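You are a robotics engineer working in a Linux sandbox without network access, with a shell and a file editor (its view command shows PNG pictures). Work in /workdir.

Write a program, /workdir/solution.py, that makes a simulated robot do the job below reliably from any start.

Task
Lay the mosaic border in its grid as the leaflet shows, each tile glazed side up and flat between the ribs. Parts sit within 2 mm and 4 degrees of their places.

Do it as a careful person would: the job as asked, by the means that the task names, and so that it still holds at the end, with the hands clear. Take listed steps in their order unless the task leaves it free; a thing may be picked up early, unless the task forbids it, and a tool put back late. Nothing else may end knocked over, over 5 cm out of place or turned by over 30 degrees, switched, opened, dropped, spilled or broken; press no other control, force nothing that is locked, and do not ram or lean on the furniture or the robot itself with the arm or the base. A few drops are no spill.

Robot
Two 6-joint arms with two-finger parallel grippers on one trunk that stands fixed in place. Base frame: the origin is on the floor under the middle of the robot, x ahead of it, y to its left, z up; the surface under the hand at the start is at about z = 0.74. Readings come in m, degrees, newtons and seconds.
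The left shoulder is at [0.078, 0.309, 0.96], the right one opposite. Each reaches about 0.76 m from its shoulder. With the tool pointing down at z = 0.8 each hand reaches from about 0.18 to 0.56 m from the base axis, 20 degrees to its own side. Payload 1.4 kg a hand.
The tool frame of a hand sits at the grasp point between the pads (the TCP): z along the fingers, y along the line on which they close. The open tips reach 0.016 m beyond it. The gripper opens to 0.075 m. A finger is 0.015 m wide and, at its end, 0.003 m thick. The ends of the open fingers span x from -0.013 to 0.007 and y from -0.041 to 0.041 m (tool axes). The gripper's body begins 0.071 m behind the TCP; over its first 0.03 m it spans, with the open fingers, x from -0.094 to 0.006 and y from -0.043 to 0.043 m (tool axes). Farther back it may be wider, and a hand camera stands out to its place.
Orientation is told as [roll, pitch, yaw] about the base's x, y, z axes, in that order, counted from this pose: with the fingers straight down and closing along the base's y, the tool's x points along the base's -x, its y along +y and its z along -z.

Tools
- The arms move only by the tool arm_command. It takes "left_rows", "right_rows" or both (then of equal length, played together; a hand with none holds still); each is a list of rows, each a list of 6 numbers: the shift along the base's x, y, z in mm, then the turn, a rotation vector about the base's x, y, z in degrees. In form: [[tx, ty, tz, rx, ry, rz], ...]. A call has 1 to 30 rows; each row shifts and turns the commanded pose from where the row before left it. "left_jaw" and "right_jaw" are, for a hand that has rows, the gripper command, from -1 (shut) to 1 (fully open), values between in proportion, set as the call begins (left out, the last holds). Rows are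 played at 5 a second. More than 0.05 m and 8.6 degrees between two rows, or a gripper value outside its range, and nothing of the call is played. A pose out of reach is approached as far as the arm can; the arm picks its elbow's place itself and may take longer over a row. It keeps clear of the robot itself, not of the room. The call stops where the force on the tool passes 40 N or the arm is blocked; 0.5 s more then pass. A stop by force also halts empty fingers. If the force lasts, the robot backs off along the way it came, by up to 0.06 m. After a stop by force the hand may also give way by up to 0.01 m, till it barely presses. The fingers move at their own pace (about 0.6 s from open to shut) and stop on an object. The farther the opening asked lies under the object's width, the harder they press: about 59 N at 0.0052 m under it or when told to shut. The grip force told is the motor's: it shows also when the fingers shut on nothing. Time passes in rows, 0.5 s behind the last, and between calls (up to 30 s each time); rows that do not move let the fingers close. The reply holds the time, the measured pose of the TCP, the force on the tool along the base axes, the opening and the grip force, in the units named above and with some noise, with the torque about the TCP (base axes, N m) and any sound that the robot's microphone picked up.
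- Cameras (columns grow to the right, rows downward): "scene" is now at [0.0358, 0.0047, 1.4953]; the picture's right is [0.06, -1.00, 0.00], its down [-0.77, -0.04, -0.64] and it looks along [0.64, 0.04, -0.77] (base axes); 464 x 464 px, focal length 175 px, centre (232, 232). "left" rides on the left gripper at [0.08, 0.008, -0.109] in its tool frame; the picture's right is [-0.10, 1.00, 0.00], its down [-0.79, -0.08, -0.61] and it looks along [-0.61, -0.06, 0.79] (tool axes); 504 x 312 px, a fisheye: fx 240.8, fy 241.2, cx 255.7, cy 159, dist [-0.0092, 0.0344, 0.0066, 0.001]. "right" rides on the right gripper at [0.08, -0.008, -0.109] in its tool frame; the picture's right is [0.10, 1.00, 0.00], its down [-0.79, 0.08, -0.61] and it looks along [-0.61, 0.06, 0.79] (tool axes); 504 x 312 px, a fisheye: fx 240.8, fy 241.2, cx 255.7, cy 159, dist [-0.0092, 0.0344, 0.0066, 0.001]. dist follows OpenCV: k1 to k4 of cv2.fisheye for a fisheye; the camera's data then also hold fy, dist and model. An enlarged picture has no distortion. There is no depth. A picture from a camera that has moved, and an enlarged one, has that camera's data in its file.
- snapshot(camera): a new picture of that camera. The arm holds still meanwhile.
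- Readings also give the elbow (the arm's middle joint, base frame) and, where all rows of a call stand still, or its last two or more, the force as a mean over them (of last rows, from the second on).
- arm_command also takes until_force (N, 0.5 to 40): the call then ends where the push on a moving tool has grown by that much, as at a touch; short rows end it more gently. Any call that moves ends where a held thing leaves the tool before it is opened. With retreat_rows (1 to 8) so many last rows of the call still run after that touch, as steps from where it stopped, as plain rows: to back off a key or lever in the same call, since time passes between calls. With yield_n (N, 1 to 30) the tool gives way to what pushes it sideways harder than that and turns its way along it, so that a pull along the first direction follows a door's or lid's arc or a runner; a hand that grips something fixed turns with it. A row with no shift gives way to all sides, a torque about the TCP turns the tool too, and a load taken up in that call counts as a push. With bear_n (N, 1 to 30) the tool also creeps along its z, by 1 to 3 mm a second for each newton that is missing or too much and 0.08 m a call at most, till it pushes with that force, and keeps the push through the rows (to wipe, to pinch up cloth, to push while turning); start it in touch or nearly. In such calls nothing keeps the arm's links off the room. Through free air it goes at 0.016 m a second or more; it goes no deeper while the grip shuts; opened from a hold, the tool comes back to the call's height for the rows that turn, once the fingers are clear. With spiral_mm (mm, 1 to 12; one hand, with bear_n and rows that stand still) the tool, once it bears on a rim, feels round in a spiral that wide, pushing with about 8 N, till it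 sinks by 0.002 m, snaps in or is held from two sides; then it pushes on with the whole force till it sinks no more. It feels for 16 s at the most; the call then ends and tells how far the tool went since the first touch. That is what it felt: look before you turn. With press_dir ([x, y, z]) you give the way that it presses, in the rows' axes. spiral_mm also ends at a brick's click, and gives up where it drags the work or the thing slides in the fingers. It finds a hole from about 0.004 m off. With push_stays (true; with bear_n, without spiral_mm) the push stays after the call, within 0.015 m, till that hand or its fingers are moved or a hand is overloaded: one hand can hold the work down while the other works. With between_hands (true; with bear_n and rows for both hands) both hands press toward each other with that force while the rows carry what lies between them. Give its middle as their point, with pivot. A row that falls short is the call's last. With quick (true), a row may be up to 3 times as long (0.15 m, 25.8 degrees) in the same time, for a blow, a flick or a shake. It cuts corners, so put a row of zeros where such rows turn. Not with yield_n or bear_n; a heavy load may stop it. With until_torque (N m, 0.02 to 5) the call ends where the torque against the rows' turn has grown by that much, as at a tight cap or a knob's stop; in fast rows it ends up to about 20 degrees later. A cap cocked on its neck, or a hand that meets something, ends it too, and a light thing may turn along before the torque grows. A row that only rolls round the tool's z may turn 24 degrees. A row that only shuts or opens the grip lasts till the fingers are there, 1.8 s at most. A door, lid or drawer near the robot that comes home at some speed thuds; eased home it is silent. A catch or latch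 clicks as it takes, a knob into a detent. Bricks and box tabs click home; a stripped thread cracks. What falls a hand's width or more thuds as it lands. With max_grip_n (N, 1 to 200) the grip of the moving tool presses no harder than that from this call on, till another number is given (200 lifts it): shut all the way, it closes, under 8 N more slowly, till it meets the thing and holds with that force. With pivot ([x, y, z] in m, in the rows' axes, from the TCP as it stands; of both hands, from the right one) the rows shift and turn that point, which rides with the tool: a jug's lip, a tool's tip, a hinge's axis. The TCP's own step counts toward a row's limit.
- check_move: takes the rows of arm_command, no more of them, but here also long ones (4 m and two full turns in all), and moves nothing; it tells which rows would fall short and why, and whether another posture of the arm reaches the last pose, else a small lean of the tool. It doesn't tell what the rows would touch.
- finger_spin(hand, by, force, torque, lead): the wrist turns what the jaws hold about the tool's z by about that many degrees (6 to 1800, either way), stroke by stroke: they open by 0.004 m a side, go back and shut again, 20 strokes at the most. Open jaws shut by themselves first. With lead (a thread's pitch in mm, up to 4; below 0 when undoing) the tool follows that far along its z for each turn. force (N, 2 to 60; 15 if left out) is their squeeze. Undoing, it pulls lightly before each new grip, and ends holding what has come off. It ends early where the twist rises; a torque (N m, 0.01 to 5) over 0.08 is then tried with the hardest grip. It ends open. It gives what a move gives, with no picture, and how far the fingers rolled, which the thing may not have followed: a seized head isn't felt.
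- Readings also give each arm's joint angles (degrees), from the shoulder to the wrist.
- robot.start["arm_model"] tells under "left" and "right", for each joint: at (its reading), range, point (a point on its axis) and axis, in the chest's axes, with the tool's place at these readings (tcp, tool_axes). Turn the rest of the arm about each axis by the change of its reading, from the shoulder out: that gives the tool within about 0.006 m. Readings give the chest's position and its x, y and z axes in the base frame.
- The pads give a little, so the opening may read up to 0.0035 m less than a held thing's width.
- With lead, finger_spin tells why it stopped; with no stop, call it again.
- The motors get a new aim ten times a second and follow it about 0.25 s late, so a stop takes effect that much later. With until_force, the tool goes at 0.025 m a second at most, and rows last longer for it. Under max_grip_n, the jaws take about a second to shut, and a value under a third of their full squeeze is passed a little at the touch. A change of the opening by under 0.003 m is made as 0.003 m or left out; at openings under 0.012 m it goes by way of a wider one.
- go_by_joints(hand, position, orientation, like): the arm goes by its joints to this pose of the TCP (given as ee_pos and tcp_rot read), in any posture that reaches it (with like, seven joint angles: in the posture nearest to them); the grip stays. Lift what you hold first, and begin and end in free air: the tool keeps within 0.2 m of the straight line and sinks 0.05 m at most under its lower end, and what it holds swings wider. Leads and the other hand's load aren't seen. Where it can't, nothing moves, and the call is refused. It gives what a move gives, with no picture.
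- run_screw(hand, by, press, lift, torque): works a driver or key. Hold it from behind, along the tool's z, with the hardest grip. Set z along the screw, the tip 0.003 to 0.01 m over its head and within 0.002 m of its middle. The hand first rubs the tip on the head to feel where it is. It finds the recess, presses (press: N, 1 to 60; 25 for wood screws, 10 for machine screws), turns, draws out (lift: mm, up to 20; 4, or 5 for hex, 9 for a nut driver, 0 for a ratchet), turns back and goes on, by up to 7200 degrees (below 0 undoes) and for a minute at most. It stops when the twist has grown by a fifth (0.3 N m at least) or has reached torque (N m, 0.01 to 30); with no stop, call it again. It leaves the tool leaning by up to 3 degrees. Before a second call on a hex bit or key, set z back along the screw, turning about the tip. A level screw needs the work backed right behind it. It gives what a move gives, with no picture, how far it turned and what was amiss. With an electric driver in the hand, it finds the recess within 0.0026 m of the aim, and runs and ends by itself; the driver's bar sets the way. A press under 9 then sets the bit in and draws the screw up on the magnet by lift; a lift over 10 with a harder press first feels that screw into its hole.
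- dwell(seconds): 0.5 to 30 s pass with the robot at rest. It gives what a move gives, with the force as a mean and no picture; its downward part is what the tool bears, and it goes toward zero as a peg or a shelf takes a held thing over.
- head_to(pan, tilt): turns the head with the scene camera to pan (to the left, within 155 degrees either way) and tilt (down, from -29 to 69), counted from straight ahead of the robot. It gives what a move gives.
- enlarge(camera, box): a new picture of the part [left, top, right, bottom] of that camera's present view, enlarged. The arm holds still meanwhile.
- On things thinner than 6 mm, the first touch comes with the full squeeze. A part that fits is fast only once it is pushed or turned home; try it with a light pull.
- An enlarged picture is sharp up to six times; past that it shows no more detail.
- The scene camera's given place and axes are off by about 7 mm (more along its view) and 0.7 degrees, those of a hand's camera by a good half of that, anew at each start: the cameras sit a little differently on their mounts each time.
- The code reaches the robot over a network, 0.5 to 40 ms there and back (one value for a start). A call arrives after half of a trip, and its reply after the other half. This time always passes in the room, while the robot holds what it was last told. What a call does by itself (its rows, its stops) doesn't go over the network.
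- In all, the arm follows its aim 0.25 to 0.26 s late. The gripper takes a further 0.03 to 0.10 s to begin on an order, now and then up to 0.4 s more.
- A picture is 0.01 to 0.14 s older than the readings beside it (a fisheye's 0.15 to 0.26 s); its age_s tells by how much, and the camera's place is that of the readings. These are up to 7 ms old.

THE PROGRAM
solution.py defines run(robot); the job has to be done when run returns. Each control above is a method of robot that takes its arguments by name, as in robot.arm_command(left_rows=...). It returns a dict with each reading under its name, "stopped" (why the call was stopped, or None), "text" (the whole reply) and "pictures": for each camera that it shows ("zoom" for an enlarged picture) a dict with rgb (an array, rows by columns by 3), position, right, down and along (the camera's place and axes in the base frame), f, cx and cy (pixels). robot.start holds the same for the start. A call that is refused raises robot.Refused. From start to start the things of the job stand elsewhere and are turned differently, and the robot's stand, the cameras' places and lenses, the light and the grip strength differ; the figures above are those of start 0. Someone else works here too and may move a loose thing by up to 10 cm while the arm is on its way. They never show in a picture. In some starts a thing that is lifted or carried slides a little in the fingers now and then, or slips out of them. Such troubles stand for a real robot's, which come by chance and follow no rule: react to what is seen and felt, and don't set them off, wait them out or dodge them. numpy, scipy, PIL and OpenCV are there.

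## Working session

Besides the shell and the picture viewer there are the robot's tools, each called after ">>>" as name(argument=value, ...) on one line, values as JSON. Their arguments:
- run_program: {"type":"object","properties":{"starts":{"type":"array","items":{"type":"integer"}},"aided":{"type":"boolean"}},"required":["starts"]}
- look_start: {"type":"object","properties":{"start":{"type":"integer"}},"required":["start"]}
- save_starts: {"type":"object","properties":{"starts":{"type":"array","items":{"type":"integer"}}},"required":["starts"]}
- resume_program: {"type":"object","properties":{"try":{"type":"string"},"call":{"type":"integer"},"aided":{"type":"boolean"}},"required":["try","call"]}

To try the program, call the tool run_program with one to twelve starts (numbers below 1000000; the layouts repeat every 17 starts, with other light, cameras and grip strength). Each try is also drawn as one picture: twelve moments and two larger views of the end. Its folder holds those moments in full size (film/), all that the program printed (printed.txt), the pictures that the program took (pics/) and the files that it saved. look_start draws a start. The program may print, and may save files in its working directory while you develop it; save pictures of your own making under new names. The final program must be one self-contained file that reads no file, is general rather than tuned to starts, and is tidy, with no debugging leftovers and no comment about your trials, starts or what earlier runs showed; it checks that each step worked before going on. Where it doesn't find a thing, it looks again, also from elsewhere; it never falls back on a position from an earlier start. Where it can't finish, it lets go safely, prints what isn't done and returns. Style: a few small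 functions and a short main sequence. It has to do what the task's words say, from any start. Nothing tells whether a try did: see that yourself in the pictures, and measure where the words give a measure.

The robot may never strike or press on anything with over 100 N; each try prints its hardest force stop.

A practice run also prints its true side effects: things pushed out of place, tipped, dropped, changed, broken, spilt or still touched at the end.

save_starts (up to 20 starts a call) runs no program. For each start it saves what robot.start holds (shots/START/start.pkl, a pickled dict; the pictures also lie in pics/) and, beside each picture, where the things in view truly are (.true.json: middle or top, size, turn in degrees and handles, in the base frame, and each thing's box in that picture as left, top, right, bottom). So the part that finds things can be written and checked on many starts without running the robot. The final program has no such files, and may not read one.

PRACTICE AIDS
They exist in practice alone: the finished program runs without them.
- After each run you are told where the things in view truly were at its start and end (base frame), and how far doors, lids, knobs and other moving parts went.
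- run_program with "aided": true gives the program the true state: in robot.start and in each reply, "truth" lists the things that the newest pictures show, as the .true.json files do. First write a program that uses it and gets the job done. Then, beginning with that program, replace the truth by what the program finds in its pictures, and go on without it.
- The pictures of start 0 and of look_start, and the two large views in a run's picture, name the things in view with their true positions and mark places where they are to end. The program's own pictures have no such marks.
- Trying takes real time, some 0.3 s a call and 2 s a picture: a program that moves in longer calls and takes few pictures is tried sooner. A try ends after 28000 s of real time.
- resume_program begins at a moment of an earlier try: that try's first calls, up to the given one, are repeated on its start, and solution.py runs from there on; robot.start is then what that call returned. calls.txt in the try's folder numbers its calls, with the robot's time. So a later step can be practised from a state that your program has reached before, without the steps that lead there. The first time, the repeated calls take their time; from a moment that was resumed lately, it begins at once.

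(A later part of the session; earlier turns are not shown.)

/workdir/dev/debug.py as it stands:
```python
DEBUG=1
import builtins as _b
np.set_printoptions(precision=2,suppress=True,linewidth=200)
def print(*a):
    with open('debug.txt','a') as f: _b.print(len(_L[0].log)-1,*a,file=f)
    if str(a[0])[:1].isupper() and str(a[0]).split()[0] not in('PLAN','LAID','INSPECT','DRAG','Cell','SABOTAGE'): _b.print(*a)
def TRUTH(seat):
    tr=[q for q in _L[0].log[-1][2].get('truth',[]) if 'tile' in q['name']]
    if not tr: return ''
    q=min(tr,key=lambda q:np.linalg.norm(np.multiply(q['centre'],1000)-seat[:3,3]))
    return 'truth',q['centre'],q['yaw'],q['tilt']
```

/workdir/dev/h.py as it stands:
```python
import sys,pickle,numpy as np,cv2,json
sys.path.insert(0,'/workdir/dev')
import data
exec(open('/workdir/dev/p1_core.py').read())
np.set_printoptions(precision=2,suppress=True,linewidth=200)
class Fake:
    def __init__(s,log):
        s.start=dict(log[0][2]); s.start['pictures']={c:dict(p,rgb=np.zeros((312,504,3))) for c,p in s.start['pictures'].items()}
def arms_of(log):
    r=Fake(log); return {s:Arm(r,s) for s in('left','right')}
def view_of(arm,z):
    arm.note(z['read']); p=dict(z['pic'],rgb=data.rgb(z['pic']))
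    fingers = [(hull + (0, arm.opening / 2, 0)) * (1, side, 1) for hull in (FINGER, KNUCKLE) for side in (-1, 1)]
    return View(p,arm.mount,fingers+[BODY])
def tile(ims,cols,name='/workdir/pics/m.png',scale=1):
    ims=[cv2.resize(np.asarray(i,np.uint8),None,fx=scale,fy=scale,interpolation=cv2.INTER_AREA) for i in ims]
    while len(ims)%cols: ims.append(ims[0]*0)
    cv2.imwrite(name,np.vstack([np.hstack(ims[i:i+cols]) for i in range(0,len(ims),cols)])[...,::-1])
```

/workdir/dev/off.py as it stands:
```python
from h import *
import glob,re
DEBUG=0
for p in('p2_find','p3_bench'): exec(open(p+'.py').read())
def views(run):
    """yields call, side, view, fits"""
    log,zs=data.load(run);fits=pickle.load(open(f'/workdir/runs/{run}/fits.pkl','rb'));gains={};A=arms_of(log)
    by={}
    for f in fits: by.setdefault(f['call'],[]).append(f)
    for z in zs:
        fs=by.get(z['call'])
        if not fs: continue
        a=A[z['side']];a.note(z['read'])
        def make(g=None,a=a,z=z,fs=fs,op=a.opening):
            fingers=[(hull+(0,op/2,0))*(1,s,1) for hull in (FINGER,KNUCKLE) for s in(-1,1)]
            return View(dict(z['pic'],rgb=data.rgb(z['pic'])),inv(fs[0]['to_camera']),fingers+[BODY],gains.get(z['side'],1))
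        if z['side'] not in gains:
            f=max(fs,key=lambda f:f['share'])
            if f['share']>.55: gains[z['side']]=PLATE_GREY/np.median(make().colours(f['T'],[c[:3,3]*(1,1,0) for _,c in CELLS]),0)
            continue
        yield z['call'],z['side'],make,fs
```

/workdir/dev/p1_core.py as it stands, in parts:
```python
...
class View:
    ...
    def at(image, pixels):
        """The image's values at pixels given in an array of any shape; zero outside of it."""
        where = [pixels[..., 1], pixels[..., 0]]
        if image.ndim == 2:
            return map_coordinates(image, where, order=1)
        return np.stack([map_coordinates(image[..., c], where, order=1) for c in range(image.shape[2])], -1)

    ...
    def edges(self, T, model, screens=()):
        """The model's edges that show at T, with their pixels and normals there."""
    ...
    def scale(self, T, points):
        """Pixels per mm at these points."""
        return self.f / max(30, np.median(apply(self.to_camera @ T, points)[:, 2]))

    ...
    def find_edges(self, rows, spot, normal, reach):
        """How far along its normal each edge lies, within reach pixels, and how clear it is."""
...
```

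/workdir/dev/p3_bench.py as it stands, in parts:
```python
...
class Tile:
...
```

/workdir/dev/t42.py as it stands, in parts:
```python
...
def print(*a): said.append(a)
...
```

```bash
cd /workdir/dev; cat > t64.py <<'E'
from off import *
for run,c in (('027_start212',90),('027_start212',80),('027_start208',765),('025_start201',612)):
    for call,side,make,fs in views(run):
        if call!=c: continue
        v=make();f=fs[0];t=Tile(('narrow' if f['size'][1]<30 else 'square',''),None)
        rows,spot,normal=v.edges(f['T'],t.rim);sc=v.scale(f['T'],rows[:,:3]);print(run,c,'scale',sc,f['share'])
        for reach in (3,7):
            off,cl=v.find_edges(rows,spot,normal,reach)
            for k in range(2): print(' reach',reach,'edge',k,off[16*k:16*k+16].round(1),cl[16*k:16*k+16].round(1))
        for k in (3,12,19,28):
            print(k,v.at(v.tone,spot[k]+normal[k]*np.arange(-8,9)[:,None]).T.round(1))
E
python3 t64.py | head -60
```

```text
027_start212 90 scale 5.851440701057727 0.328125
 reach 3 edge 0 [-0.7 -1.  -1.2 -1.2 -1.8 -1.8 -2.2 -2.2 -2.2  2.2  1.8  1.8  1.6  1.2  1.1  0.8] [1. 1. 0. 0. 0. 0. 1. 0. 0. 0. 0. 0. 1. 0. 1. 0.]
 reach 3 edge 1 [ 0.8  0.6  0.2  0.1 -0.1 -0.2 -0.4 -0.4 -0.8 -1.1 -1.2 -1.2 -1.8 -1.8 -1.8 -2.2] [0. 1. 0. 1. 1. 0. 1. 1. 0. 1. 0. 0. 0. 0. 0. 0.]
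 reach 7 edge 0 [-0.7 -1.  -1.4 -1.6 -1.8 -2.  -2.2 -2.5 -2.8  2.5  2.2  1.8  1.6  1.3  1.1  1.1] [1. 1. 1. 1. 0. 1. 1. 1. 0. 1. 1. 1. 1. 1. 1. 1.]
 reach 7 edge 1 [ 0.8  0.6  0.2  0.1 -0.1 -0.3 -0.4 -0.4 -0.9 -1.1 -1.2 -1.7 -1.8 -2.2 -2.2 -2.6] [0. 1. 0. 1. 1. 1. 1. 1. 1. 1. 0. 1. 0. 0. 0. 1.]
3 [[ 9.5  9.6  9.7  9.9 10.3 10.7 11.5 12.7 13.7 13.5 12.6 12.  12.  12.  12.1 12.1 12.1]
 [ 8.2  8.3  8.3  8.5  8.8  9.3 10.1 11.4 12.4 12.1 11.1 10.5 10.4 10.4 10.5 10.5 10.5]
 [ 5.   5.   5.   5.1  5.5  6.3  7.7  9.6 10.8 10.4  8.8  7.5  7.1  7.2  7.3  7.4  7.5]]
12 [[ 8.5  8.7  9.   9.3  9.5  9.9 10.1 10.2 10.2 10.3 10.5 10.7 10.7 10.7 10.7 10.7 10.7]
 [ 7.4  7.6  7.8  8.1  8.3  8.6  8.8  8.9  8.8  9.   9.2  9.4  9.5  9.5  9.5  9.5  9.5]
 [ 4.8  4.9  5.1  5.4  5.7  6.   6.2  6.1  6.   6.2  6.7  7.1  7.3  7.4  7.4  7.4  7.4]]
19 [[10.5 10.5 10.6 10.7 10.7 10.6 10.6 10.3  9.7  9.   8.5  8.3  8.3  8.3  8.3  8.2  8.2]
 [ 9.2  9.2  9.3  9.3  9.3  9.3  9.3  9.2  8.9  8.5  8.2  8.1  8.1  8.1  8.1  8.1  8. ]
 [ 7.2  7.2  7.2  7.2  7.2  7.2  7.4  7.6  7.8  7.8  7.8  7.9  7.9  7.9  7.8  7.8  7.8]]
28 [[10.8 10.8 10.7 10.7 10.7 10.5 10.3 10.   9.7  9.6  9.6  9.6  9.7  9.7  9.7  9.7  9.7]
 [ 9.5  9.5  9.5  9.5  9.5  9.5  9.5  9.4  9.4  9.4  9.4  9.5  9.5  9.5  9.5  9.5  9.5]
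 [ 7.4  7.4  7.4  7.4  7.5  7.9  8.3  8.6  8.9  9.   9.1  9.1  9.1  9.1  9.1  9.1  9.1]]
027_start212 80 scale 5.854295014343944 0.43749999999999994
 reach 3 edge 0 [-2.8 -2.8 -2.8 -2.8 -2.8 -2.8  1.7  1.5  1.1  1.   0.6  0.2  0.2  0.2  0.1 -0. ] [0. 0. 0. 0. 0. 0. 1. 1. 1. 1. 1. 1. 0. 0. 1. 1.]
 reach 3 edge 1 [ 0.2  0.1  0.   0.  -0.2 -0.  -0.1 -0.2 -0.5 -0.8 -0.8 -0.8 -1.2 -1.2 -1.2 -1.2] [1. 1. 1. 1. 1. 1. 1. 1. 1. 0. 0. 0. 0. 0. 0. 0.]
 reach 7 edge 0 [-3.6 -3.8 -3.8 -4.1 -4.1 -4.2 -4.2 -4.2  1.1  1.   0.6  0.2  0.3  0.3  0.1 -0. ] [1. 0. 0. 1. 1. 1. 0. 0. 1. 1. 1. 1. 1. 1. 1. 1.]
 reach 7 edge 1 [ 0.2  0.1  0.   0.  -0.2 -0.  -0.1 -0.2 -0.5 -0.8 -1.  -1.  -1.2 -1.3 -1.4 -1.5] [1. 1. 1. 1. 1. 1. 1. 1. 1. 0. 1. 1. 0. 1. 1. 1.]
3 [[ 9.4  9.6 10.  10.5 11.4 12.4 12.8 12.3 11.6 11.4 11.5 11.6 11.6 11.6 11.5 11.4 11.4]
 [ 8.1  8.3  8.6  9.2 10.1 11.2 11.6 11.  10.2  9.9  9.9 10.1 10.1 10.1 10.  10.   9.9]
 [ 4.9  5.1  5.5  6.5  8.1  9.6 10.   9.1  7.7  7.   7.   7.1  7.2  7.3  7.3  7.2  7.2]]
12 [[ 8.5  8.9  9.2  9.5  9.8 10.  10.  10.  10.2 10.4 10.5 10.5 10.5 10.5 10.5 10.5 10.5]
 [ 7.4  7.7  8.   8.3  8.5  8.7  8.6  8.7  8.9  9.1  9.3  9.3  9.3  9.3  9.3  9.3  9.3]
 [ 4.8  5.1  5.4  5.8  6.1  6.1  5.9  5.9  6.2  6.7  7.   7.2  7.2  7.2  7.2  7.2  7.2]]
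19 [[10.  10.1 10.1 10.1 10.1 10.1 10.   9.8  9.3  8.7  8.3  8.2  8.1  8.   8.   8.   8. ]
 [ 8.8  8.9  8.9  8.9  8.9  8.9  9.   8.9  8.6  8.3  8.1  8.   8.   7.9  7.9  7.9  7.9]
 [ 7.   7.   7.   7.   7.   7.1  7.3  7.6  7.7  7.6  7.7  7.7  7.7  7.6  7.6  7.6  7.6]]
28 [[10.5 10.5 10.4 10.4 10.4 10.3 10.1  9.9  9.6  9.4  9.4  9.4  9.4  9.5  9.4  9.4  9.4]
 [ 9.3  9.3  9.2  9.2  9.2  9.2  9.2  9.2  9.2  9.2  9.2  9.2  9.3  9.3  9.3  9.3  9.2]
 [ 7.2  7.2  7.1  7.1  7.1  7.3  7.6  8.1  8.4  8.7  8.8  8.9  8.9  8.9  8.9  8.9  8.9]]
027_start208 765 scale 5.890028176844828 0.5468749999999999
 reach 3 edge 0 [-1.8 -1.2 -1.2 -0.2 -0.1 -0.1 -0.1 -0.2 -0.1 -2.2 -0.8 -0.8 -1.8 -2.2 -2.2 -1.8] [0. 0. 0. 0. 1. 1. 1. 1. 1. 0. 0. 0. 0. 0. 0. 0.]
 reach 3 edge 1 [ 0.1  0.2  0.1  0.2 -0.   0.1 -0.  -0.1  0.   0.1  0.1  0.1  0.1  0.1  0.   0.1] [1. 0. 1. 1. 1. 1. 1. 1. 1. 1. 1. 1. 1. 1. 1. 1.]
 reach 7 edge 0 [-2.6  5.1  5.2 -0.3 -0.1  5.  -0.1 -0.2 -0.1  5.2 -2.2 -2.1  5.2  5.2  5.2  5.2] [1. 1. 1. 1. 1. 1. 1. 1. 1. 0. 0. 1. 0. 0. 1. 1.]
 reach 7 edge 1 [ 0.1  0.3  0.1  0.2 -0.   0.1 -0.  -0.1  0.   0.1  0.1  0.1  0.1  0.1  0.   0.1] [1. 1. 1. 1. 1. 1. 1. 1. 1. 1. 1. 1. 1. 1. 1. 1.]
3 [[ 9.4  9.4  9.4  9.6  9.7 10.1 10.4 10.7 11.1 11.5 11.6 11.4 11.2 11.4 11.5 11.6 11.6]
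 [ 8.   8.   8.   8.2  8.3  8.6  8.9  9.2  9.7 10.2 10.3  9.9  9.8  9.9 10.1 10.3 10.3]
 [ 4.4  4.4  4.4  4.6  4.7  5.1  5.5  6.   6.8  7.6  7.6  6.9  6.7  7.   7.5  7.8  7.9]]
12 [[ 8.9  8.9  8.9  9.   9.2  9.5  9.8 10.1 10.3 10.5 10.6 10.7 10.8 11.  11.3 11.5 11.5]
 [ 7.6  7.6  7.6  7.7  7.9  8.1  8.5  8.7  8.9  9.   9.2  9.2  9.4  9.7 10.  10.2 10.2]
 [ 4.5  4.5  4.5  4.7  4.8  5.1  5.5  5.8  6.   6.1  6.1  6.1  6.3  6.9  7.5  7.9  8.1]]
19 [[11.7 11.7 11.8 11.8 11.9 11.9 11.7 10.8  9.1  7.5  6.7  6.7  7.   7.6  8.2  8.8  9. ]
 [10.6 10.7 10.7 10.7 10.8 10.8 10.8 10.1  8.5  6.9  6.3  6.4  6.8  7.5  8.3  8.8  9.1]
 [ 9.   9.   9.1  9.1  9.1  9.3  9.4  8.8  7.   4.9  3.8  3.7  4.3  5.2  6.3  7.   7.2]]
28 [[12.1 12.2 12.2 12.2 12.2 12.2 12.1 11.1  9.   6.8  5.9  5.9  6.2  6.6  7.1  7.2  7.3]
 [10.9 10.9 11.  11.  11.  11.1 11.1 10.2  8.1  5.8  4.9  5.1  5.6  6.2  6.8  6.9  6.9]
 [ 9.2  9.2  9.2  9.2  9.3  9.5  9.7  9.   7.   4.6  3.6  4.   4.8  5.6  6.4  6.6  6.6]]
025_start201 612 scale 5.858388483421593 0.5677083333333334
 reach 3 edge 0 [-0.1  0.  -0.2  0.1 -0.1 -0.2 -0.8 -0.2 -0.8 -1.2 -0.8 -1.2 -1.8 -1.8 -1.8 -2.2] [1. 1. 0. 1. 1. 0. 0. 0. 0. 0. 0. 0. 0. 0. 0. 0.]
 reach 3 edge 1 [ 0.2  0.2  0.2  0.1  0.1  0.1  0.1  0.   0.1 -0.   0.  -0.  -0.2 -0.2 -0.2 -0.4] [1. 1. 0. 1. 1. 1. 1. 1. 1. 1. 1. 1. 1. 1. 0. 1.]
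 reach 7 edge 0 [-0.1  0.  -0.2  0.1 -0.1 -0.3 -0.8 -0.2 -1.2 -1.8 -1.2 -1.7  5.1  4.7 -2.2  4.8] [1. 1. 0. 1. 1. 1. 0. 0. 0. 0. 1. 1. 1. 1. 1. 0.]
 reach 7 edge 1 [ 0.2  0.2  0.3  0.1  0.1  0.1  0.1  0.   0.1 -0.   0.  -0.  -0.2 -0.2 -0.2 -0.4] [1. 1. 1. 1. 1. 1. 1. 1. 1. 1. 1. 1. 1. 1. 0. 1.]
3 [[ 9.8  9.8  9.8  9.9  9.9 10.2 10.6 11.  11.4 11.9 12.3 12.4 12.3 12.6 13.  13.3 13.4]
 [ 8.5  8.5  8.5  8.5  8.5  8.7  9.1  9.5  9.9 10.4 10.8 10.8 10.8 11.  11.4 11.7 11.9]
 [ 4.9  4.9  4.9  4.8  4.7  4.9  5.3  5.8  6.4  7.2  7.7  7.6  7.4  7.7  8.4  9.1  9.3]]
12 [[10.   9.9  9.9 10.  10.3 10.7 11.1 11.5 11.8 12.1 12.3 12.4 12.6 12.9 13.3 13.5 13.6]
```

```bash
cd /workdir/dev && wc -l p*.py debug.py logger.py && cat p1_core.py
```

```text
  536 p1_core.py
   82 p2_find.py
  261 p3_bench.py
   66 p4_plan.py
  230 p5_act.py
   17 probe1.py
   11 debug.py
   28 logger.py
 1231 total
"""Lay the mosaic border in its grid, as the leaflet shows.

Lengths are in mm, angles in degrees, and poses are 4 x 4 matrices. The hand
cameras do the measuring: they learn each arm's error from the grid's ribs and
then guide every pick and every placement.
"""
from collections import Counter, namedtuple
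from dataclasses import dataclass, replace
from itertools import product

import cv2
import numpy as np
from scipy.ndimage import map_coordinates
from scipy.optimize import least_squares
from scipy.spatial.transform import Rotation

inv = np.linalg.inv
UP = np.array([0.0, 0.0, 1.0])

# The kit. The grid's frame lies in the middle of its ribs, on the cells' floor.
PITCH = 51.0
RIB_SECTION = np.array([(-0.9, 0), (-0.9, 3.3), (-0.5, 4.6), (0.5, 4.6), (0.9, 3.3), (0.9, 0)])
RIB_HEIGHT = 4.6
STRIPE_MIDDLE, STRIPE_SIZE = np.array([-61, 0, 0.2]), np.array([10, 120, 0])
PLATE_MIDDLE, PLATE_SIZE = (-3.4, 0, -5), np.array([129.6, 332, 10])
ROWS = {PITCH / 2: (2, 1, 2, 1, 2, 1, 2, 1), -PITCH / 2: (2, 2, 1, 2, 1, 2, 2)}  # widths in half pitches
SIZES = {'narrow': np.array([48, 22.5, 10]), 'square': np.array([48, 48, 10])}
ROUNDING, OUTLINE = 1.0, 0.7  # the edges' radius, and how much of it shows the glaze's colour
GLAZES = {'red': 8, 'brown': 21, 'yellow': 34, 'green': 51}  # hues; the fifth glaze is black
PLATE_GREY = 90  # each camera's colours are scaled to show the plate in this grey


# ---------------------------------------------------------------- geometry

def pose(place=(0, 0, 0), yaw=0.0, lean=0.0):
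    """A frame at place, turned about the vertical; lean swings its lower end forward."""
    T = np.eye(4)
    T[:3, :3] = Rotation.from_euler('yz', [-lean, yaw], degrees=True).as_matrix()
    T[:3, 3] = place
    return T


def twist(x):
    """The pose (or poses) given by a shift and a rotation vector."""
    x = np.asarray(x, float)
    T = np.zeros(x.shape[:-1] + (4, 4))
    T[..., :3, :3] = Rotation.from_rotvec(x[..., 3:], degrees=True).as_matrix()
    T[..., :3, 3], T[..., 3, 3] = x[..., :3], 1
    return T


def untwist(T):
    return np.r_[T[:3, 3], Rotation.from_matrix(T[:3, :3]).as_rotvec(degrees=True)]


def gap(A, B):
    """The shift and turn from A to B, along the outer axes."""
    return np.r_[B[:3, 3] - A[:3, 3], Rotation.from_matrix(B[:3, :3] @ A[:3, :3].T).as_rotvec(degrees=True)]


def moved(T, x):
    """T after a shift and a turn about its own origin, along the outer axes."""
    M = twist(np.r_[x, np.zeros(6 - len(x))])
    M[:3, :3], M[:3, 3] = M[:3, :3] @ T[:3, :3], M[:3, 3] + T[:3, 3]
    return M


def apply(T, points):
    return np.asarray(points) @ T[..., :3, :3].swapaxes(-1, -2) + (T[..., None, :3, 3] if T.ndim > 2 else T[:3, 3])


def heading(T):
    return np.degrees(np.arctan2(-T[0, 1], T[1, 1]))


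def slant(T):
    return np.degrees(np.arccos(min(1, T[2, 2])))


def level(T, height=None):
    """T made level, and put at this height if one is given."""
    return pose((*T[:2, 3], T[2, 3] if height is None else height), heading(T))


def apart(A, B):
    return np.linalg.norm(A[:2, 3] - B[:2, 3])


def unit(v):
    return v / (np.linalg.norm(v, axis=-1, keepdims=True) + 1e-12)


def corners(size):
    return np.array([(x, y, z) for x in (-.5, .5) for y in (-.5, .5) for z in (-.5, .5)]) * size


def clearance(points, boxes):
    """The least distance from any of the points to any of the boxes."""
    return min(np.linalg.norm(np.maximum(abs(apply(inv(box), points)) - size / 2, 0), axis=1).min() for box, size in boxes)


def hidden_by(box, size, eye, points):
    """Which points a box (or each of several) hides from the eye."""
    eye, points = apply(inv(box), [eye]), apply(inv(box), points)
    ray = points - eye + 1e-9
    a, b = (-size / 2 - eye) / ray, (size / 2 - eye) / ray
    enter, leave = np.minimum(a, b).max(-1), np.maximum(a, b).min(-1)
    return (enter < leave) & (enter < 1) & (leave > 0)


def lattice(x, y, count):
    """Level points that fill a rectangle with these half sides."""
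    return np.array(list(product(np.linspace(-x, x, count), np.linspace(-y, y, count), [0])))


def evolve(score, spread, widths, count):
    """The best of many random tries within spread. Each round scatters the best ones by that share of it."""
    rng = np.random.default_rng(0)
    tries = rng.normal(size=(count, len(spread))) * spread
    for width in widths:
        best = tries[np.argsort(-score(tries, width))[:count // 40]]
        tries = best[rng.integers(len(best), size=count)] + rng.normal(size=tries.shape) * spread * width
        tries[:len(best)] = best
    return best[0]


def grid_cells():
    """Each cell's shape and the pose of a tile seated in it, in the leaflet's order."""
    cells = []
    for x, widths in ROWS.items():
        for width, end in zip(widths, np.cumsum(widths)):
            y = (6 - end + width / 2) * PITCH / 2
            cells.append(('narrow' if width == 1 else 'square', pose((x, y, 5))))
    return cells


CELLS = grid_cells()


# ---------------------------------------------------------------- edge models
# An edge model gives, for an eye in the thing's frame, rows of: a point on a
# visible edge (3), the edge's direction (3), the way to its brighter side if
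# that is known (3), and a weight.

def edge_rows(points, along, bright=(0, 0, 0), weight=1.0):
    count = len(points)
    return np.c_[points, np.broadcast_to(along, (count, 3)), np.broadcast_to(bright, (count, 3)),
                 np.broadcast_to(weight, count)]


def box_edges(size, eye, step=2.0):
    """The outline of a dark box with a light underside, and the gleam along its near upper edges."""
    rows, axes = [], np.eye(3)
    for k in range(3):
        i, j = (k + 1) % 3, (k + 2) % 3
        run = np.linspace(-1, 1, max(2, int(size[k] / step) - 2))[:, None] * (size[k] / 2 - 3) * axes[k]
        for a in (-axes[i], axes[i]):
            for b in (-axes[j], axes[j]):
                core = (a + b) * (size / 2 - ROUNDING)
                sight = unit((eye - core) * (1 - axes[k]))
                out = np.cross(axes[k], sight)
                facing = sorted((sight @ a, sight @ b))
                if facing[0] > 0.25 and core[2] > 0:
                    gleam = core + ROUNDING * unit(sight + 0.6 * UP) + run
                    rows += [edge_rows(gleam + 0.35 * way, axes[k], -way, 0.25) for way in (out, -out)]
                elif facing[0] <= 0.25 < facing[1]:
                    out = out * np.sign(out @ (a + b))
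                    rows.append(edge_rows(core + OUTLINE * out + run, axes[k], out * (core[2] < 0)))
    return np.concatenate(rows)


def top_edges(size, eye):
    """The rim of a tile's top at a grazing look, where the top shines brighter than the near side."""
    rows = []
    for k, side in product((0, 1), (-1, 1)):
        out, along = side * np.eye(3)[k], np.eye(3)[1 - k]
        run = np.linspace(-1, 1, 16)[:, None] * (size[1 - k] / 2 - 2.5) * along
        near = (eye - out * size / 2) @ out > 60
        rows.append(edge_rows((out + UP) * (size / 2 - ROUNDING + OUTLINE) + run, along, UP * near, 0.2 if k else 1))
    return np.concatenate(rows)


def rib_lines(step=3.0):
    """Points along the foot of all ribs, away from their crossings, and the ribs' directions."""
    crossings = {x: (6 - np.r_[0, np.cumsum(widths)]) * PITCH / 2 for x, widths in ROWS.items()}
    lines = [(x + dx, y, 0, 1, 0, 0) for x, ys in crossings.items() for y in ys for dx in np.arange(-18, 21, step)]
    for x in (-PITCH, 0, PITCH):
        near = np.concatenate([ys for row, ys in crossings.items() if abs(row - x) < PITCH])
        lines += [(x, y, 0, 0, 1, 0) for y in np.arange(-150, 151, step) if abs(near - y).min() > 4]
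    return np.array(lines)[:, :3], np.array(lines)[:, 3:]


RIB_POINTS, RIB_WAYS = rib_lines()


def grid_edges(eye):
    """The outlines of the light ribs, of the dark plate and of its stripe."""
    across = np.cross(RIB_WAYS, UP)
    section = RIB_POINTS[:, None] + across[:, None] * RIB_SECTION[:, :1] + UP * RIB_SECTION[:, 1:]
    slope = ((section - eye) * across[:, None]).sum(2) / (eye[2] - section[..., 2])
    rows = []
    for outermost, inward in ((slope.argmin(1), across), (slope.argmax(1), -across)):
        points = section[np.arange(len(section)), outermost]
        crisp = (points[:, 2] > 0) | (abs(slope[:, 0]) < 0.3)
        rows.append(edge_rows(points, RIB_WAYS, inward)[crisp])
    plate = box_edges(PLATE_SIZE + 0.6, eye - PLATE_MIDDLE, step=5)
    plate = plate[(plate[:, 9] == 1) & (plate[:, 5] == 0)]
    outward = plate[:, :3] * (1 - plate[:, 3:6]) * (1, 1, 0)
    rows.append(edge_rows(plate[:, :3] + PLATE_MIDDLE, plate[:, 3:6], unit(outward), 0.3))
    for along, across, count, weight in (((0, 1, 0), (1, 0, 0), 30, 1), ((1, 0, 0), (0, 1, 0), 5, 3)):
        run = np.linspace(-0.35, 0.35, count)[:, None] * along
        rows += [edge_rows(STRIPE_MIDDLE + STRIPE_SIZE * (run + np.multiply(across, side)), along, weight=weight)
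                 for side in (-0.5, 0.5)]
    return np.concatenate(rows)


# ---------------------------------------------------------------- pictures

class View:
    """An enlarged (pinhole) picture. Poses given to its methods are in the hand's frame."""

    def __init__(self, picture, mount, fingers, gains=1):
        self.rgb = (picture['rgb'] * gains).astype(np.float32)
        self.tone = np.sqrt(cv2.GaussianBlur(self.rgb, (0, 0), 0.8) + 8)
        self.f, self.centre = picture['f'], np.array([picture['cx'], picture['cy']]) - 0.5
        self.eye, self.to_camera = mount[:3, 3], inv(mount)
        self.free = np.zeros(self.rgb.shape[:2], np.uint8)
        self.free[4:-4, 4:-4] = 1
        for hull in fingers:
            cv2.fillConvexPoly(self.free, cv2.convexHull(self.pixels(np.eye(4), hull).round().astype(np.int32)), 0)

    def pixels(self, T, points):
        seen = apply(self.to_camera @ T, points)
        return seen[..., :2] / np.maximum(seen[..., 2:], 5) * self.f + self.centre

    @staticmethod
    def at(image, pixels):
        """The image's values at pixels given in an array of any shape; zero outside of it."""
        where = [pixels[..., 1], pixels[..., 0]]
        if image.ndim == 2:
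            return map_coordinates(image, where, order=1)
        return np.stack([map_coordinates(image[..., c], where, order=1) for c in range(image.shape[2])], -1)

    def overhead(self, plane, step=2, extent=280):
        """The picture redrawn on the x-y plane of a pose: the points, their tones, and which of them show."""
        points = np.mgrid[-extent:extent:step, -extent:extent:step, :1].transpose(3, 1, 2, 0)[0].astype(float)
        pixels = self.pixels(plane, points)
        return points, self.at(self.tone, pixels), self.at(self.free, pixels) > 0

    def colours(self, T, points):
        return self.at(self.rgb, self.pixels(T, points))

    def fingertip(self, guess):
        """The pixel of a fingertip near guess: the middle of the topmost sharp outline there."""
        scale, (u, v) = self.scale(np.eye(4), [guess]), self.pixels(np.eye(4), guess)
        red = np.log(cv2.GaussianBlur(self.rgb[..., 0], (0, 0), 1.5) + 10)
        rows, columns = np.indices(red.shape)
        sharpness = np.hypot(*np.gradient(red)) * (abs(columns - u) < 11 * scale) * (abs(rows - v) < 14 * scale)
        sharp = sharpness > 0.45 * np.percentile(sharpness[sharpness > 0], 99)
        weight = sharpness * sharp * np.clip(rows[sharp].min() + 1.2 * scale - rows, 0, 1)
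        return np.array([np.average(columns, weights=weight), np.average(rows, weights=weight)])

    def edges(self, T, model, screens=()):
        """The model's edges that show at T, with their pixels and normals there."""
        rows = model(apply(inv(T), self.eye))
        shown = self.at(self.free, self.pixels(T, rows[:, :3])) > 0
        for box, size in screens:
            shown &= ~hidden_by(box, size, self.eye, apply(T, rows[:, :3]))
        rows = rows[shown]
        spot = self.pixels(T, rows[:, :3])
        normal = unit(self.pixels(T, rows[:, :3] + rows[:, 3:6]) - spot)[:, ::-1] * (-1, 1)
        flip = ((self.pixels(T, rows[:, :3] + rows[:, 6:9]) - spot) * normal).sum(1) < 0
        return rows, spot, np.where(flip[:, None], -normal, normal)

    def scale(self, T, points):
        """Pixels per mm at these points."""
        return self.f / max(30, np.median(apply(self.to_camera @ T, points)[:, 2]))

    def edge_energy(self, blur):
        """Per pixel, the direction of edges (as a tensor) with their strength levelled, blurred."""
        dx, dy = (cv2.Sobel(self.tone, cv2.CV_32F, *order) / 8 for order in ((1, 0), (0, 1)))
        xx, xy, yy = (cv2.GaussianBlur(v.sum(2), (0, 0), 1) for v in (dx * dx, dx * dy, dy * dy))
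        tensor = np.dstack([xx - yy, 2 * xy]) * (self.free / (xx + yy + 0.02))[..., None]
        return cv2.GaussianBlur(tensor, (0, 0), max(blur, 0.5))

    def search(self, T, model, spread, screens=()):
        """The pose near T, within spread (its own axes), whose edges best follow the picture's."""
        rows, _, _ = self.edges(T, model, screens)
        if len(rows) < 12:
            return T
        rows, extent = rows[::1 + len(rows) // 150], max(spread[:2])

        def score(tries, width):
            poses = T @ twist(tries)
            spot = self.pixels(poses, rows[:, :3])
            way = unit(self.pixels(poses, rows[:, :3] + rows[:, 3:6]) - spot)
            energy = self.at(self.edge_energy(width * extent * self.scale(T, rows[:, :3])), spot)
            follows = energy[..., 0] * (way[..., 1] ** 2 - way[..., 0] ** 2) - energy[..., 1] * 2 * way.prod(-1)
            total = follows @ rows[:, 9]
            return total / max(total.max(), 1e-6) - 0.004 * ((tries / spread) ** 2).sum(1)

        return T @ twist(evolve(score, spread, np.geomspace(max(extent / 3, 0.8), 0.4, 5) / extent, 1500))

    def find_edges(self, rows, spot, normal, reach):
        """How far along its normal each edge lies, within reach pixels, and how clear it is."""
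        steps = np.arange(-reach - 1, reach + 1.1, 0.5)
        sideways = normal[:, None, None, ::-1] * (-1, 1) * np.array([-3, -1.5, 0, 1.5, 3])[:, None]
        probes = spot[:, None, None] + normal[:, None, None] * steps[:, None, None] + sideways
        profile = self.at(self.tone, probes).mean(2)
        rise, steps = profile[:, 4:] - profile[:, :-4], steps[2:-2]
        contrast = np.sqrt(1.5 * rise.mean(2) ** 2 + 12 * rise.var(2))
        strength = np.where(rows[:, 6:9].any(1)[:, None], rise[..., 2] * 1.7, contrast)
        strength = strength * (self.at(self.free, probes[:, 2:-2, 2]) > 0)
        i, k = np.arange(len(rows)), (strength * np.exp(-0.7 * (steps / reach) ** 2)).argmax(1)
        k = np.clip(k, 1, len(steps) - 2)
        before, top, after = strength[i, k - 1], strength[i, k], strength[i, k + 1]
        offset = steps[k] + 0.25 * np.clip((before - after) / np.minimum(before - 2 * top + after, -1e-6), -1, 1)
        return offset, np.clip(top / 0.25 - 0.5, 0, 1) * (top >= np.maximum(before, after))

    def fit(self, T, model, prior, spread, screens=(), reaches=(2, 1.2, 0.8, 0.5), within=1.3):
        """Refine T on the edges, held toward prior by spread. Returns it and the share of edges met within so many pixels."""
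        stiffness = np.diag(np.asarray(spread, float) ** -2)
        for reach in reaches:
            rows, spot, normal = self.edges(T, model, screens)
            if len(rows) < 12:
                return T, 0.0
            reach = max(2, round(reach * self.scale(T, rows[:, :3])))
            offset, clarity = self.find_edges(rows, spot, normal, reach)
            found = spot + normal * offset[:, None]
            for soft in (0.6 * reach, 0.4 * reach, 0.3 * reach):
                nudged = T @ twist(np.r_[np.zeros((1, 6)), np.eye(6) * 0.01])
                miss = ((self.pixels(nudged, rows[:, :3]) - found) * normal).sum(2)
                slope, miss = (miss[1:] - miss[0]) * 100, miss[0]
                weight = 0.5 * rows[:, 9] * clarity / (1 + (miss / max(soft, 0.8)) ** 2) ** 2
                information = (slope * weight) @ slope.T + stiffness
                T = T @ twist(-np.linalg.solve(information, slope @ (weight * miss) + stiffness @ untwist(inv(prior) @ T)))
        return T, np.average(clarity * (abs(miss) < within), weights=rows[:, 9])

    def locate(self, model, prior, spread, screens=()):
        """The best pose within spread of prior, and the share of its edges that are met."""
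        starts = prior, self.search(prior, model, spread, screens)
        return max((self.fit(start, model, prior, spread, screens) for start in starts), key=lambda fit: fit[1])


# ---------------------------------------------------------------- arms

# The hand's frame lies between the fingertips, at their corner on the camera's
# side. With the fingers straight down at no yaw, its axes are the base's.
HAND_IN_TOOL = twist((7, 0, 16, 0, 180, 0))
FINGER = np.array([(-0.5, -0.6, -0.5), (11, -0.6, -0.5), (-0.5, 3.5, -0.5), (11, 3.5, -0.5), (-0.5, 11, 25),
                   (38, -0.6, 25), (-0.5, -0.6, 25)])
KNUCKLE = np.array([(-0.5, -0.6, 25), (-0.5, 11, 25), (38, -0.6, 25), (-2, 38, 62), (-2, -0.6, 62), (100, -0.6, 62),
                    (100, 38, 62)])
BODY = corners(np.array([104, 150, 30])) + (50, 0, 96)
TIP_MARK = np.array([0.0, 1.6, 1.55])
MAX_OPENING = 75.0
CAMERA_BACK, TRUNK_FRONT = (-87, 0, 150), 178.0
# What may be amiss with an arm: its joints' zeros, their give under load, the hand's seat and the base's place.
ERROR_SPREAD = np.r_[4, 1, 1, 3, 3, 3, [0.15] * 6, [0.7] * 3, [0.4] * 3, [20] * 3]
PLAY = np.array([1.0, 1.0, 1.0, 0.2, 0.2, 0.2])


class Arm:
    """One arm with its camera. Poses are true ones, as far as its error has been learnt."""

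    def __init__(self, robot, side):
        self.robot, self.side, self.sign = robot, side, 1 if side == 'left' else -1
        model, self.camera = robot.start['arm_model'][side], robot.start['pictures'][side]
        self.used = [i for i, axis in enumerate(model['axis']) if any(axis)]
        self.zero, self.limits, axes, points = (np.array(model[key])[self.used] for key in ('at', 'range', 'axis', 'point'))
        self.note(robot.start)
        self.axes, self.rest = unit(axes), self.read
        self.points = (points - model['tcp'] + robot.start[side + '_ee_pos']) * 1000
        self.command = self.read
        seen_from = np.eye(4)
        seen_from[:3, :3] = Rotation.from_matrix(np.c_[self.camera['right'], self.camera['down'], self.camera['along']]).as_matrix()
        seen_from[:3, 3] = np.multiply(self.camera['position'], 1000)
        self.mount, self.gains = inv(self.read) @ seen_from, np.ones(3)
        self.error, self.doubt = np.zeros(len(ERROR_SPREAD)), np.diag(ERROR_SPREAD ** 2)

    def note(self, reply):
        tool = pose(np.multiply(reply[self.side + '_ee_pos'], 1000))
        tool[:3, :3] = Rotation.from_euler('xyz', reply[self.side + '_tcp_rot'], degrees=True).as_matrix() * (-1, 1, -1)
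        self.read = tool @ HAND_IN_TOOL
        self.angles = np.array(reply[self.side + '_joint angles'])[self.used]
        self.opening = reply[self.side + '_gripper_width'] * 1000

    def chain(self, angles):
        """The hand's pose as the motors reckon it at these angles, and its Jacobian."""
        turns = twist(np.c_[np.zeros((6, 3)), self.axes * (angles - self.zero)[:, None]])
        T, axes, points = np.eye(4), [], []
        for turn, axis, point in zip(turns, self.axes, self.points):
            axes.append(T[:3, :3] @ axis)
            points.append(apply(T, point))
            turn[:3, 3] = point - turn[:3, :3] @ point
            T = T @ turn
        T = T @ self.rest
        return T, np.c_[np.radians(np.cross(axes, T[:3, 3] - points)), axes].T

    def true_chain(self, angles, error=None):
        error = self.error if error is None else error
        jacobian = self.chain(angles)[1]
        T = self.chain(angles + error[:6] + error[6:12] * jacobian[2])[0]
        return pose(error[18:]) @ T @ twist(error[12:18]), jacobian

    def solve(self, target, chain=None, start=(0, 45, 80, 45, 90, 0)):
        """The joint angles for a pose, or None if it is out of reach."""
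        angles = np.array(start, float)
        for _ in range(25):
            T, jacobian = (chain or self.true_chain)(angles)
            miss = gap(T, target)
            if abs(miss).max() < 0.01:
                return angles
            step = np.linalg.solve(jacobian.T @ jacobian + 1e-4 * np.eye(6), jacobian.T @ miss)
            angles = np.clip(angles + step / max(1, abs(step).max() / 25), *self.limits.T)
        return None

    def reaches(self, target, elbow=38):
        """Whether the pose is reached with the elbow still bent this far, all joints off their stops and the trunk clear."""
        solutions = (self.solve(moved(target, (0, 0, height))) for height in (40, 0))
        return all(q is not None and q[2] > elbow and (abs(q[:, None] - self.limits) > 6).all()
                   and apply(self.chain(q)[0], CAMERA_BACK)[0] > TRUNK_FRONT for q in solutions)

    def where(self, error=None):
        angles = self.solve(self.read, self.chain, self.angles)
        return self.true_chain(self.angles if angles is None else angles, error)[0]

    def outlook(self):
        """How the hand's true pose depends on the error, and the covariance that results."""
        here = self.where()
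        slope = np.array([gap(here, self.where(self.error + 0.01 * e)) for e in np.eye(len(self.error))]).T * 100
        return slope, slope @ self.doubt @ slope.T + np.diag(PLAY ** 2)

    def learn(self, seen):
        """Improve the error from a true pose of the hand."""
        before = self.error
        for _ in range(2):
            slope, covariance = self.outlook()
            gain = self.doubt @ slope.T @ inv(covariance)
            self.error = before + gain @ (gap(self.where(), seen) + slope @ (self.error - before))
        self.doubt = self.doubt - gain @ slope @ self.doubt

    def follow(self, path, speed=30, turn=6, rest=1, **options):
        """Command the hand through poses as the motors reckon them; speed and turn are per row."""
        rows, tool = [], inv(HAND_IN_TOOL)
        for point in path:
            step = gap(self.command @ tool, point @ tool)
            count = int(max(np.linalg.norm(step[:3]) / speed, np.linalg.norm(step[3:]) / turn)) + 1
            rows += [(step / count).tolist()] * count
            self.command = point
        rows += [[0.0] * 6] * rest
        for i in range(0, len(rows), 30):
            reply = self.robot.arm_command(**{self.side + '_rows': rows[i:i + 30]}, **options)
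            self.note(reply)
            if reply['stopped'] or (path and 'out of reach' in reply['text']):
                self.command = self.read
                raise Trouble(reply['stopped'] or f'the {self.side} arm fell short')

    def aim(self, target):
        angles = self.solve(target)
        if angles is None:
            raise Trouble(f'a pose is out of the {self.side} arm\'s reach')
        return angles

    def go(self, *targets, **options):
        self.follow([self.chain(self.aim(target))[0] for target in targets], **options)

    def shift(self, step, **options):
        self.follow([moved(self.command, step)], **options)

    def jaws(self, opening, **options):
        self.follow([], rest=4, **{self.side + '_jaw': float(np.clip(2 * opening / MAX_OPENING - 1, -1, 1))}, **options)

    def settle(self, target, lift=10):
        """Come down on a pose with every joint running the same way as each time before."""
        low, high = self.aim(target), self.aim(moved(target, (0, 0, lift)))
        back = high - 0.8 * np.where(abs(low - high) > 0.05, np.sign(low - high), 1)
        self.follow([self.chain(angles)[0] for angles in (high, back, back, high, low)], speed=6, rest=2)

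    def touch_down(self):
        """Lower the hand until it stays behind its command, resting on something with a few newtons."""
        slack = self.read[2, 3] - self.command[2, 3]
        for step in (6, 3, 3, 3, 3, 3, 3, 3, 3):
            self.shift((0, 0, -step), speed=2, rest=2)
            DEBUG and print('   touch', self.read[2, 3] - self.command[2, 3] - slack)
            if self.read[2, 3] - self.command[2, 3] - slack > 2.8:
                return
        raise Trouble(f'the {self.side} hand felt nothing under it')

    def steer(self, target, measure, tolerance, hover):
        """Bring the hand to the pose that measure() gives in the hand's frame; it is expected near target."""
        landings = 0
        for _ in range(12):
            self.settle(moved(target, (0, 0, hover)))
            here = self.where()
            miss = gap(here, here @ measure()) + (0, 0, hover, 0, 0, 0)
            DEBUG and print('   steer', hover, miss)
            if not hover and (abs(miss) < np.multiply(tolerance, 0.85 + 0.15 * landings)).all():
                return
            landings += not hover
            target = moved(target, miss * (0.6 if landings > 1 else 1))
            hover *= abs(miss).max() > 5
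        raise Trouble(f'the {self.side} hand did not come to rest where it should')

    def find_fingers(self):
        """Correct the camera's seat from the fingertips, seen at two openings. Tells whether they agreed."""
        sightings = []
        for opening in (30, 70):
            self.jaws(opening)
            view = self.look((0, 0, 0), 22)
            marks = (TIP_MARK + (0, self.opening / 2, 0)) * [(1, 1, 1), (1, -1, 1)]
            sightings.append((view, marks, np.array([view.fingertip(mark) for mark in marks])))

        def miss(x):
            return np.r_[np.ravel([view.pixels(twist(x), marks) - seen for view, marks, seen in sightings]), x[3:] / 2]

        best = least_squares(miss, np.zeros(6))
        DEBUG and print(self.side, best.x, abs(best.fun).max())
        if abs(best.fun).max() < 1.2:
            self.mount = inv(twist(best.x)) @ self.mount
        return abs(best.fun).max() < 1.2

    def look(self, point, half_angle):
        """An enlarged picture round a point given in the hand's frame."""
        x, y, z = apply(inv(self.mount), point)
        off_axis = np.hypot(x, y) + 1e-9
        middle = self.camera['f'] * np.arctan2(off_axis, z) * np.array([x, y]) / off_axis + (self.camera['cx'], self.camera['cy'])
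        half = self.camera['f'] * np.radians(half_angle)
        middle = np.clip(middle, half, np.array(self.camera['rgb'].shape[1::-1]) - half)
        reply = self.robot.enlarge(camera=self.side, box=np.r_[middle - half, middle + half].tolist())
        fingers = [(hull + (0, self.opening / 2, 0)) * (1, side, 1) for hull in (FINGER, KNUCKLE) for side in (-1, 1)]
        return View(reply['pictures']['zoom'], self.mount, fingers + [BODY], self.gains)


class Trouble(Exception):
    """A step did not work."""
```

```bash
cd /workdir/dev && cat p2_find.py
```

```text
# ---------------------------------------------------------------- finding things

def grid_guesses(view, plane):
    """Poses of the grid that a blue stripe on this plane would stand for."""
    points, tone, shown = view.overhead(plane, extent=400)
    blue = np.log((tone[..., 2] + 1) / (tone[..., 0] + 1))
    count, labels = cv2.connectedComponents((shown & (blue > np.percentile(blue[shown], 99.9) - 0.25)).astype(np.uint8))
    for label in range(1, count):
        blob = points[labels == label]
        if len(blob) > 100:
            spreads, axes = np.linalg.eigh(np.cov(blob[:, :2].T))
            if 0.7 < np.sqrt(12 * spreads[1]) / STRIPE_SIZE[1] < 1.3:
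                yaw = np.degrees(np.arctan(-axes[0, 1] / axes[1, 1]))
                yield plane @ pose(blob.mean(0), yaw) @ pose(-STRIPE_MIDDLE)


def tile_guesses(view, plane, step=2):
    """Shapes and poses of tile-sized patches on this plane that stand out on all sides, and how clearly, best first."""
    points, tone, shown = view.overhead(plane, step, 200)
    tone = np.log(tone + 1)
    coloured = cv2.blur(tone[..., :2].max(2) - tone[..., 2], (7, 7)) > 0.3
    offsets = np.mgrid[-48:49:step, -48:49:step, :1].transpose(3, 1, 2, 0)[0]
    scores, kinds = [], [(shape, yaw) for shape, turn in (('narrow', 180), ('square', 90)) for yaw in range(0, turn, 6)]

    def weigh(image, kernel):
        return cv2.filter2D(image.astype(np.float32), -1, kernel * 1.0, borderType=cv2.BORDER_CONSTANT)

    for shape, yaw in kinds:
        local = apply(pose(yaw=-yaw), offsets)[..., :2]
        beyond, contrasts = abs(local) - SIZES[shape][:2] / 2, []
        for k, sign in ((0, 1), (0, -1), (1, 1), (1, -1)):
            side = (beyond[..., 1 - k] < -1) & (sign * local[..., k] > 0)
            outer, inner = side & (abs(beyond[..., k] - 7) < 3), side & (abs(beyond[..., k] + 4) < 4)
            rise = weigh(tone, outer / outer.sum() - inner / inner.sum())
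            # A glaze is vivid, or else darker than what lies round it.
            contrasts.append((abs(rise[..., 2]) + 3 * rise.std(2)) * np.where(coloured | (rise.mean(2) > 0), 1, -1))
        scores.append(0.4 * np.min(contrasts, 0) + 0.6 * np.mean(contrasts, 0))
    best = np.max(scores, 0) * (cv2.distanceTransform(shown.astype(np.uint8), cv2.DIST_L2, 5) * step > 36)
    while best.max() > 0.27:
        peak = np.unravel_index(best.argmax(), best.shape)
        shape, yaw = kinds[np.argmax([score[peak] for score in scores])]
        yield shape, plane @ pose(points[peak], yaw), best.max()
        best[np.linalg.norm(points - points[peak], axis=2) < 30] = 0


def patch(size):
    """Points spread over the middle of a tile's top."""
    return (lattice(0.3, 0.25, 7) + UP / 2) * size


def glazes(colours):
    """The name of the glaze for each colour; it is empty for a grey as light as the plate's."""
    red, green, blue = np.transpose(colours)
    hue = np.degrees(np.arctan2(green - blue, red - blue))
    vivid = np.array(list(GLAZES))[abs(np.subtract.outer(hue, list(GLAZES.values()))).argmin(-1)]
    return np.where(blue < 0.63 * np.maximum(red, green), vivid, np.where(green < 0.75 * PLATE_GREY, 'black', ''))


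def glaze(samples):
    return str(glazes(np.median(samples, 0)))


def read_pattern(view):
    """The cells' colours in the leaflet's plan of the mosaic, or None if no such plan is clearly seen."""
    rgb = cv2.GaussianBlur(view.rgb, (0, 0), 0.8)
    paper = cv2.GaussianBlur(cv2.morphologyEx(rgb[..., 2], cv2.MORPH_CLOSE, np.ones((91, 91))), (0, 0), 5) + 1
    rgb = rgb / paper[..., None]
    printed = cv2.morphologyEx((rgb.min(2) < 0.6).astype(np.uint8), cv2.MORPH_OPEN, np.ones((5, 5)))
    plate = (corners(PLATE_SIZE)[[0, 2, 6, 4]] + PLATE_MIDDLE)[:, :2].astype(np.float32)
    patches = [apply(cell, patch(SIZES[shape])) for shape, cell in CELLS] + [STRIPE_MIDDLE + patch(STRIPE_SIZE)]
    for outline in cv2.findContours(printed, cv2.RETR_LIST, cv2.CHAIN_APPROX_NONE)[0]:
        quad = cv2.approxPolyDP(cv2.convexHull(outline), 0.03 * cv2.arcLength(outline, True), True)[:, 0]
        if len(quad) == 4 and cv2.contourArea(quad) > 2500:
            quad = quad[np.argsort(np.arctan2(*(quad - quad.mean(0)).T[::-1]))].astype(np.float32)
            pixels = cv2.perspectiveTransform(np.array(patches)[..., :2], cv2.getPerspectiveTransform(plate, quad))
            *cells, stripe = view.at(rgb, pixels)
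            even = np.std(cells, 1).max(1).mean() < 0.045
            if even and np.median(stripe[:, 2] - 1.3 * stripe[:, 0]) > 0 and view.at(view.free, pixels).all():
                return [glaze(samples) for samples in cells]
    return None
```

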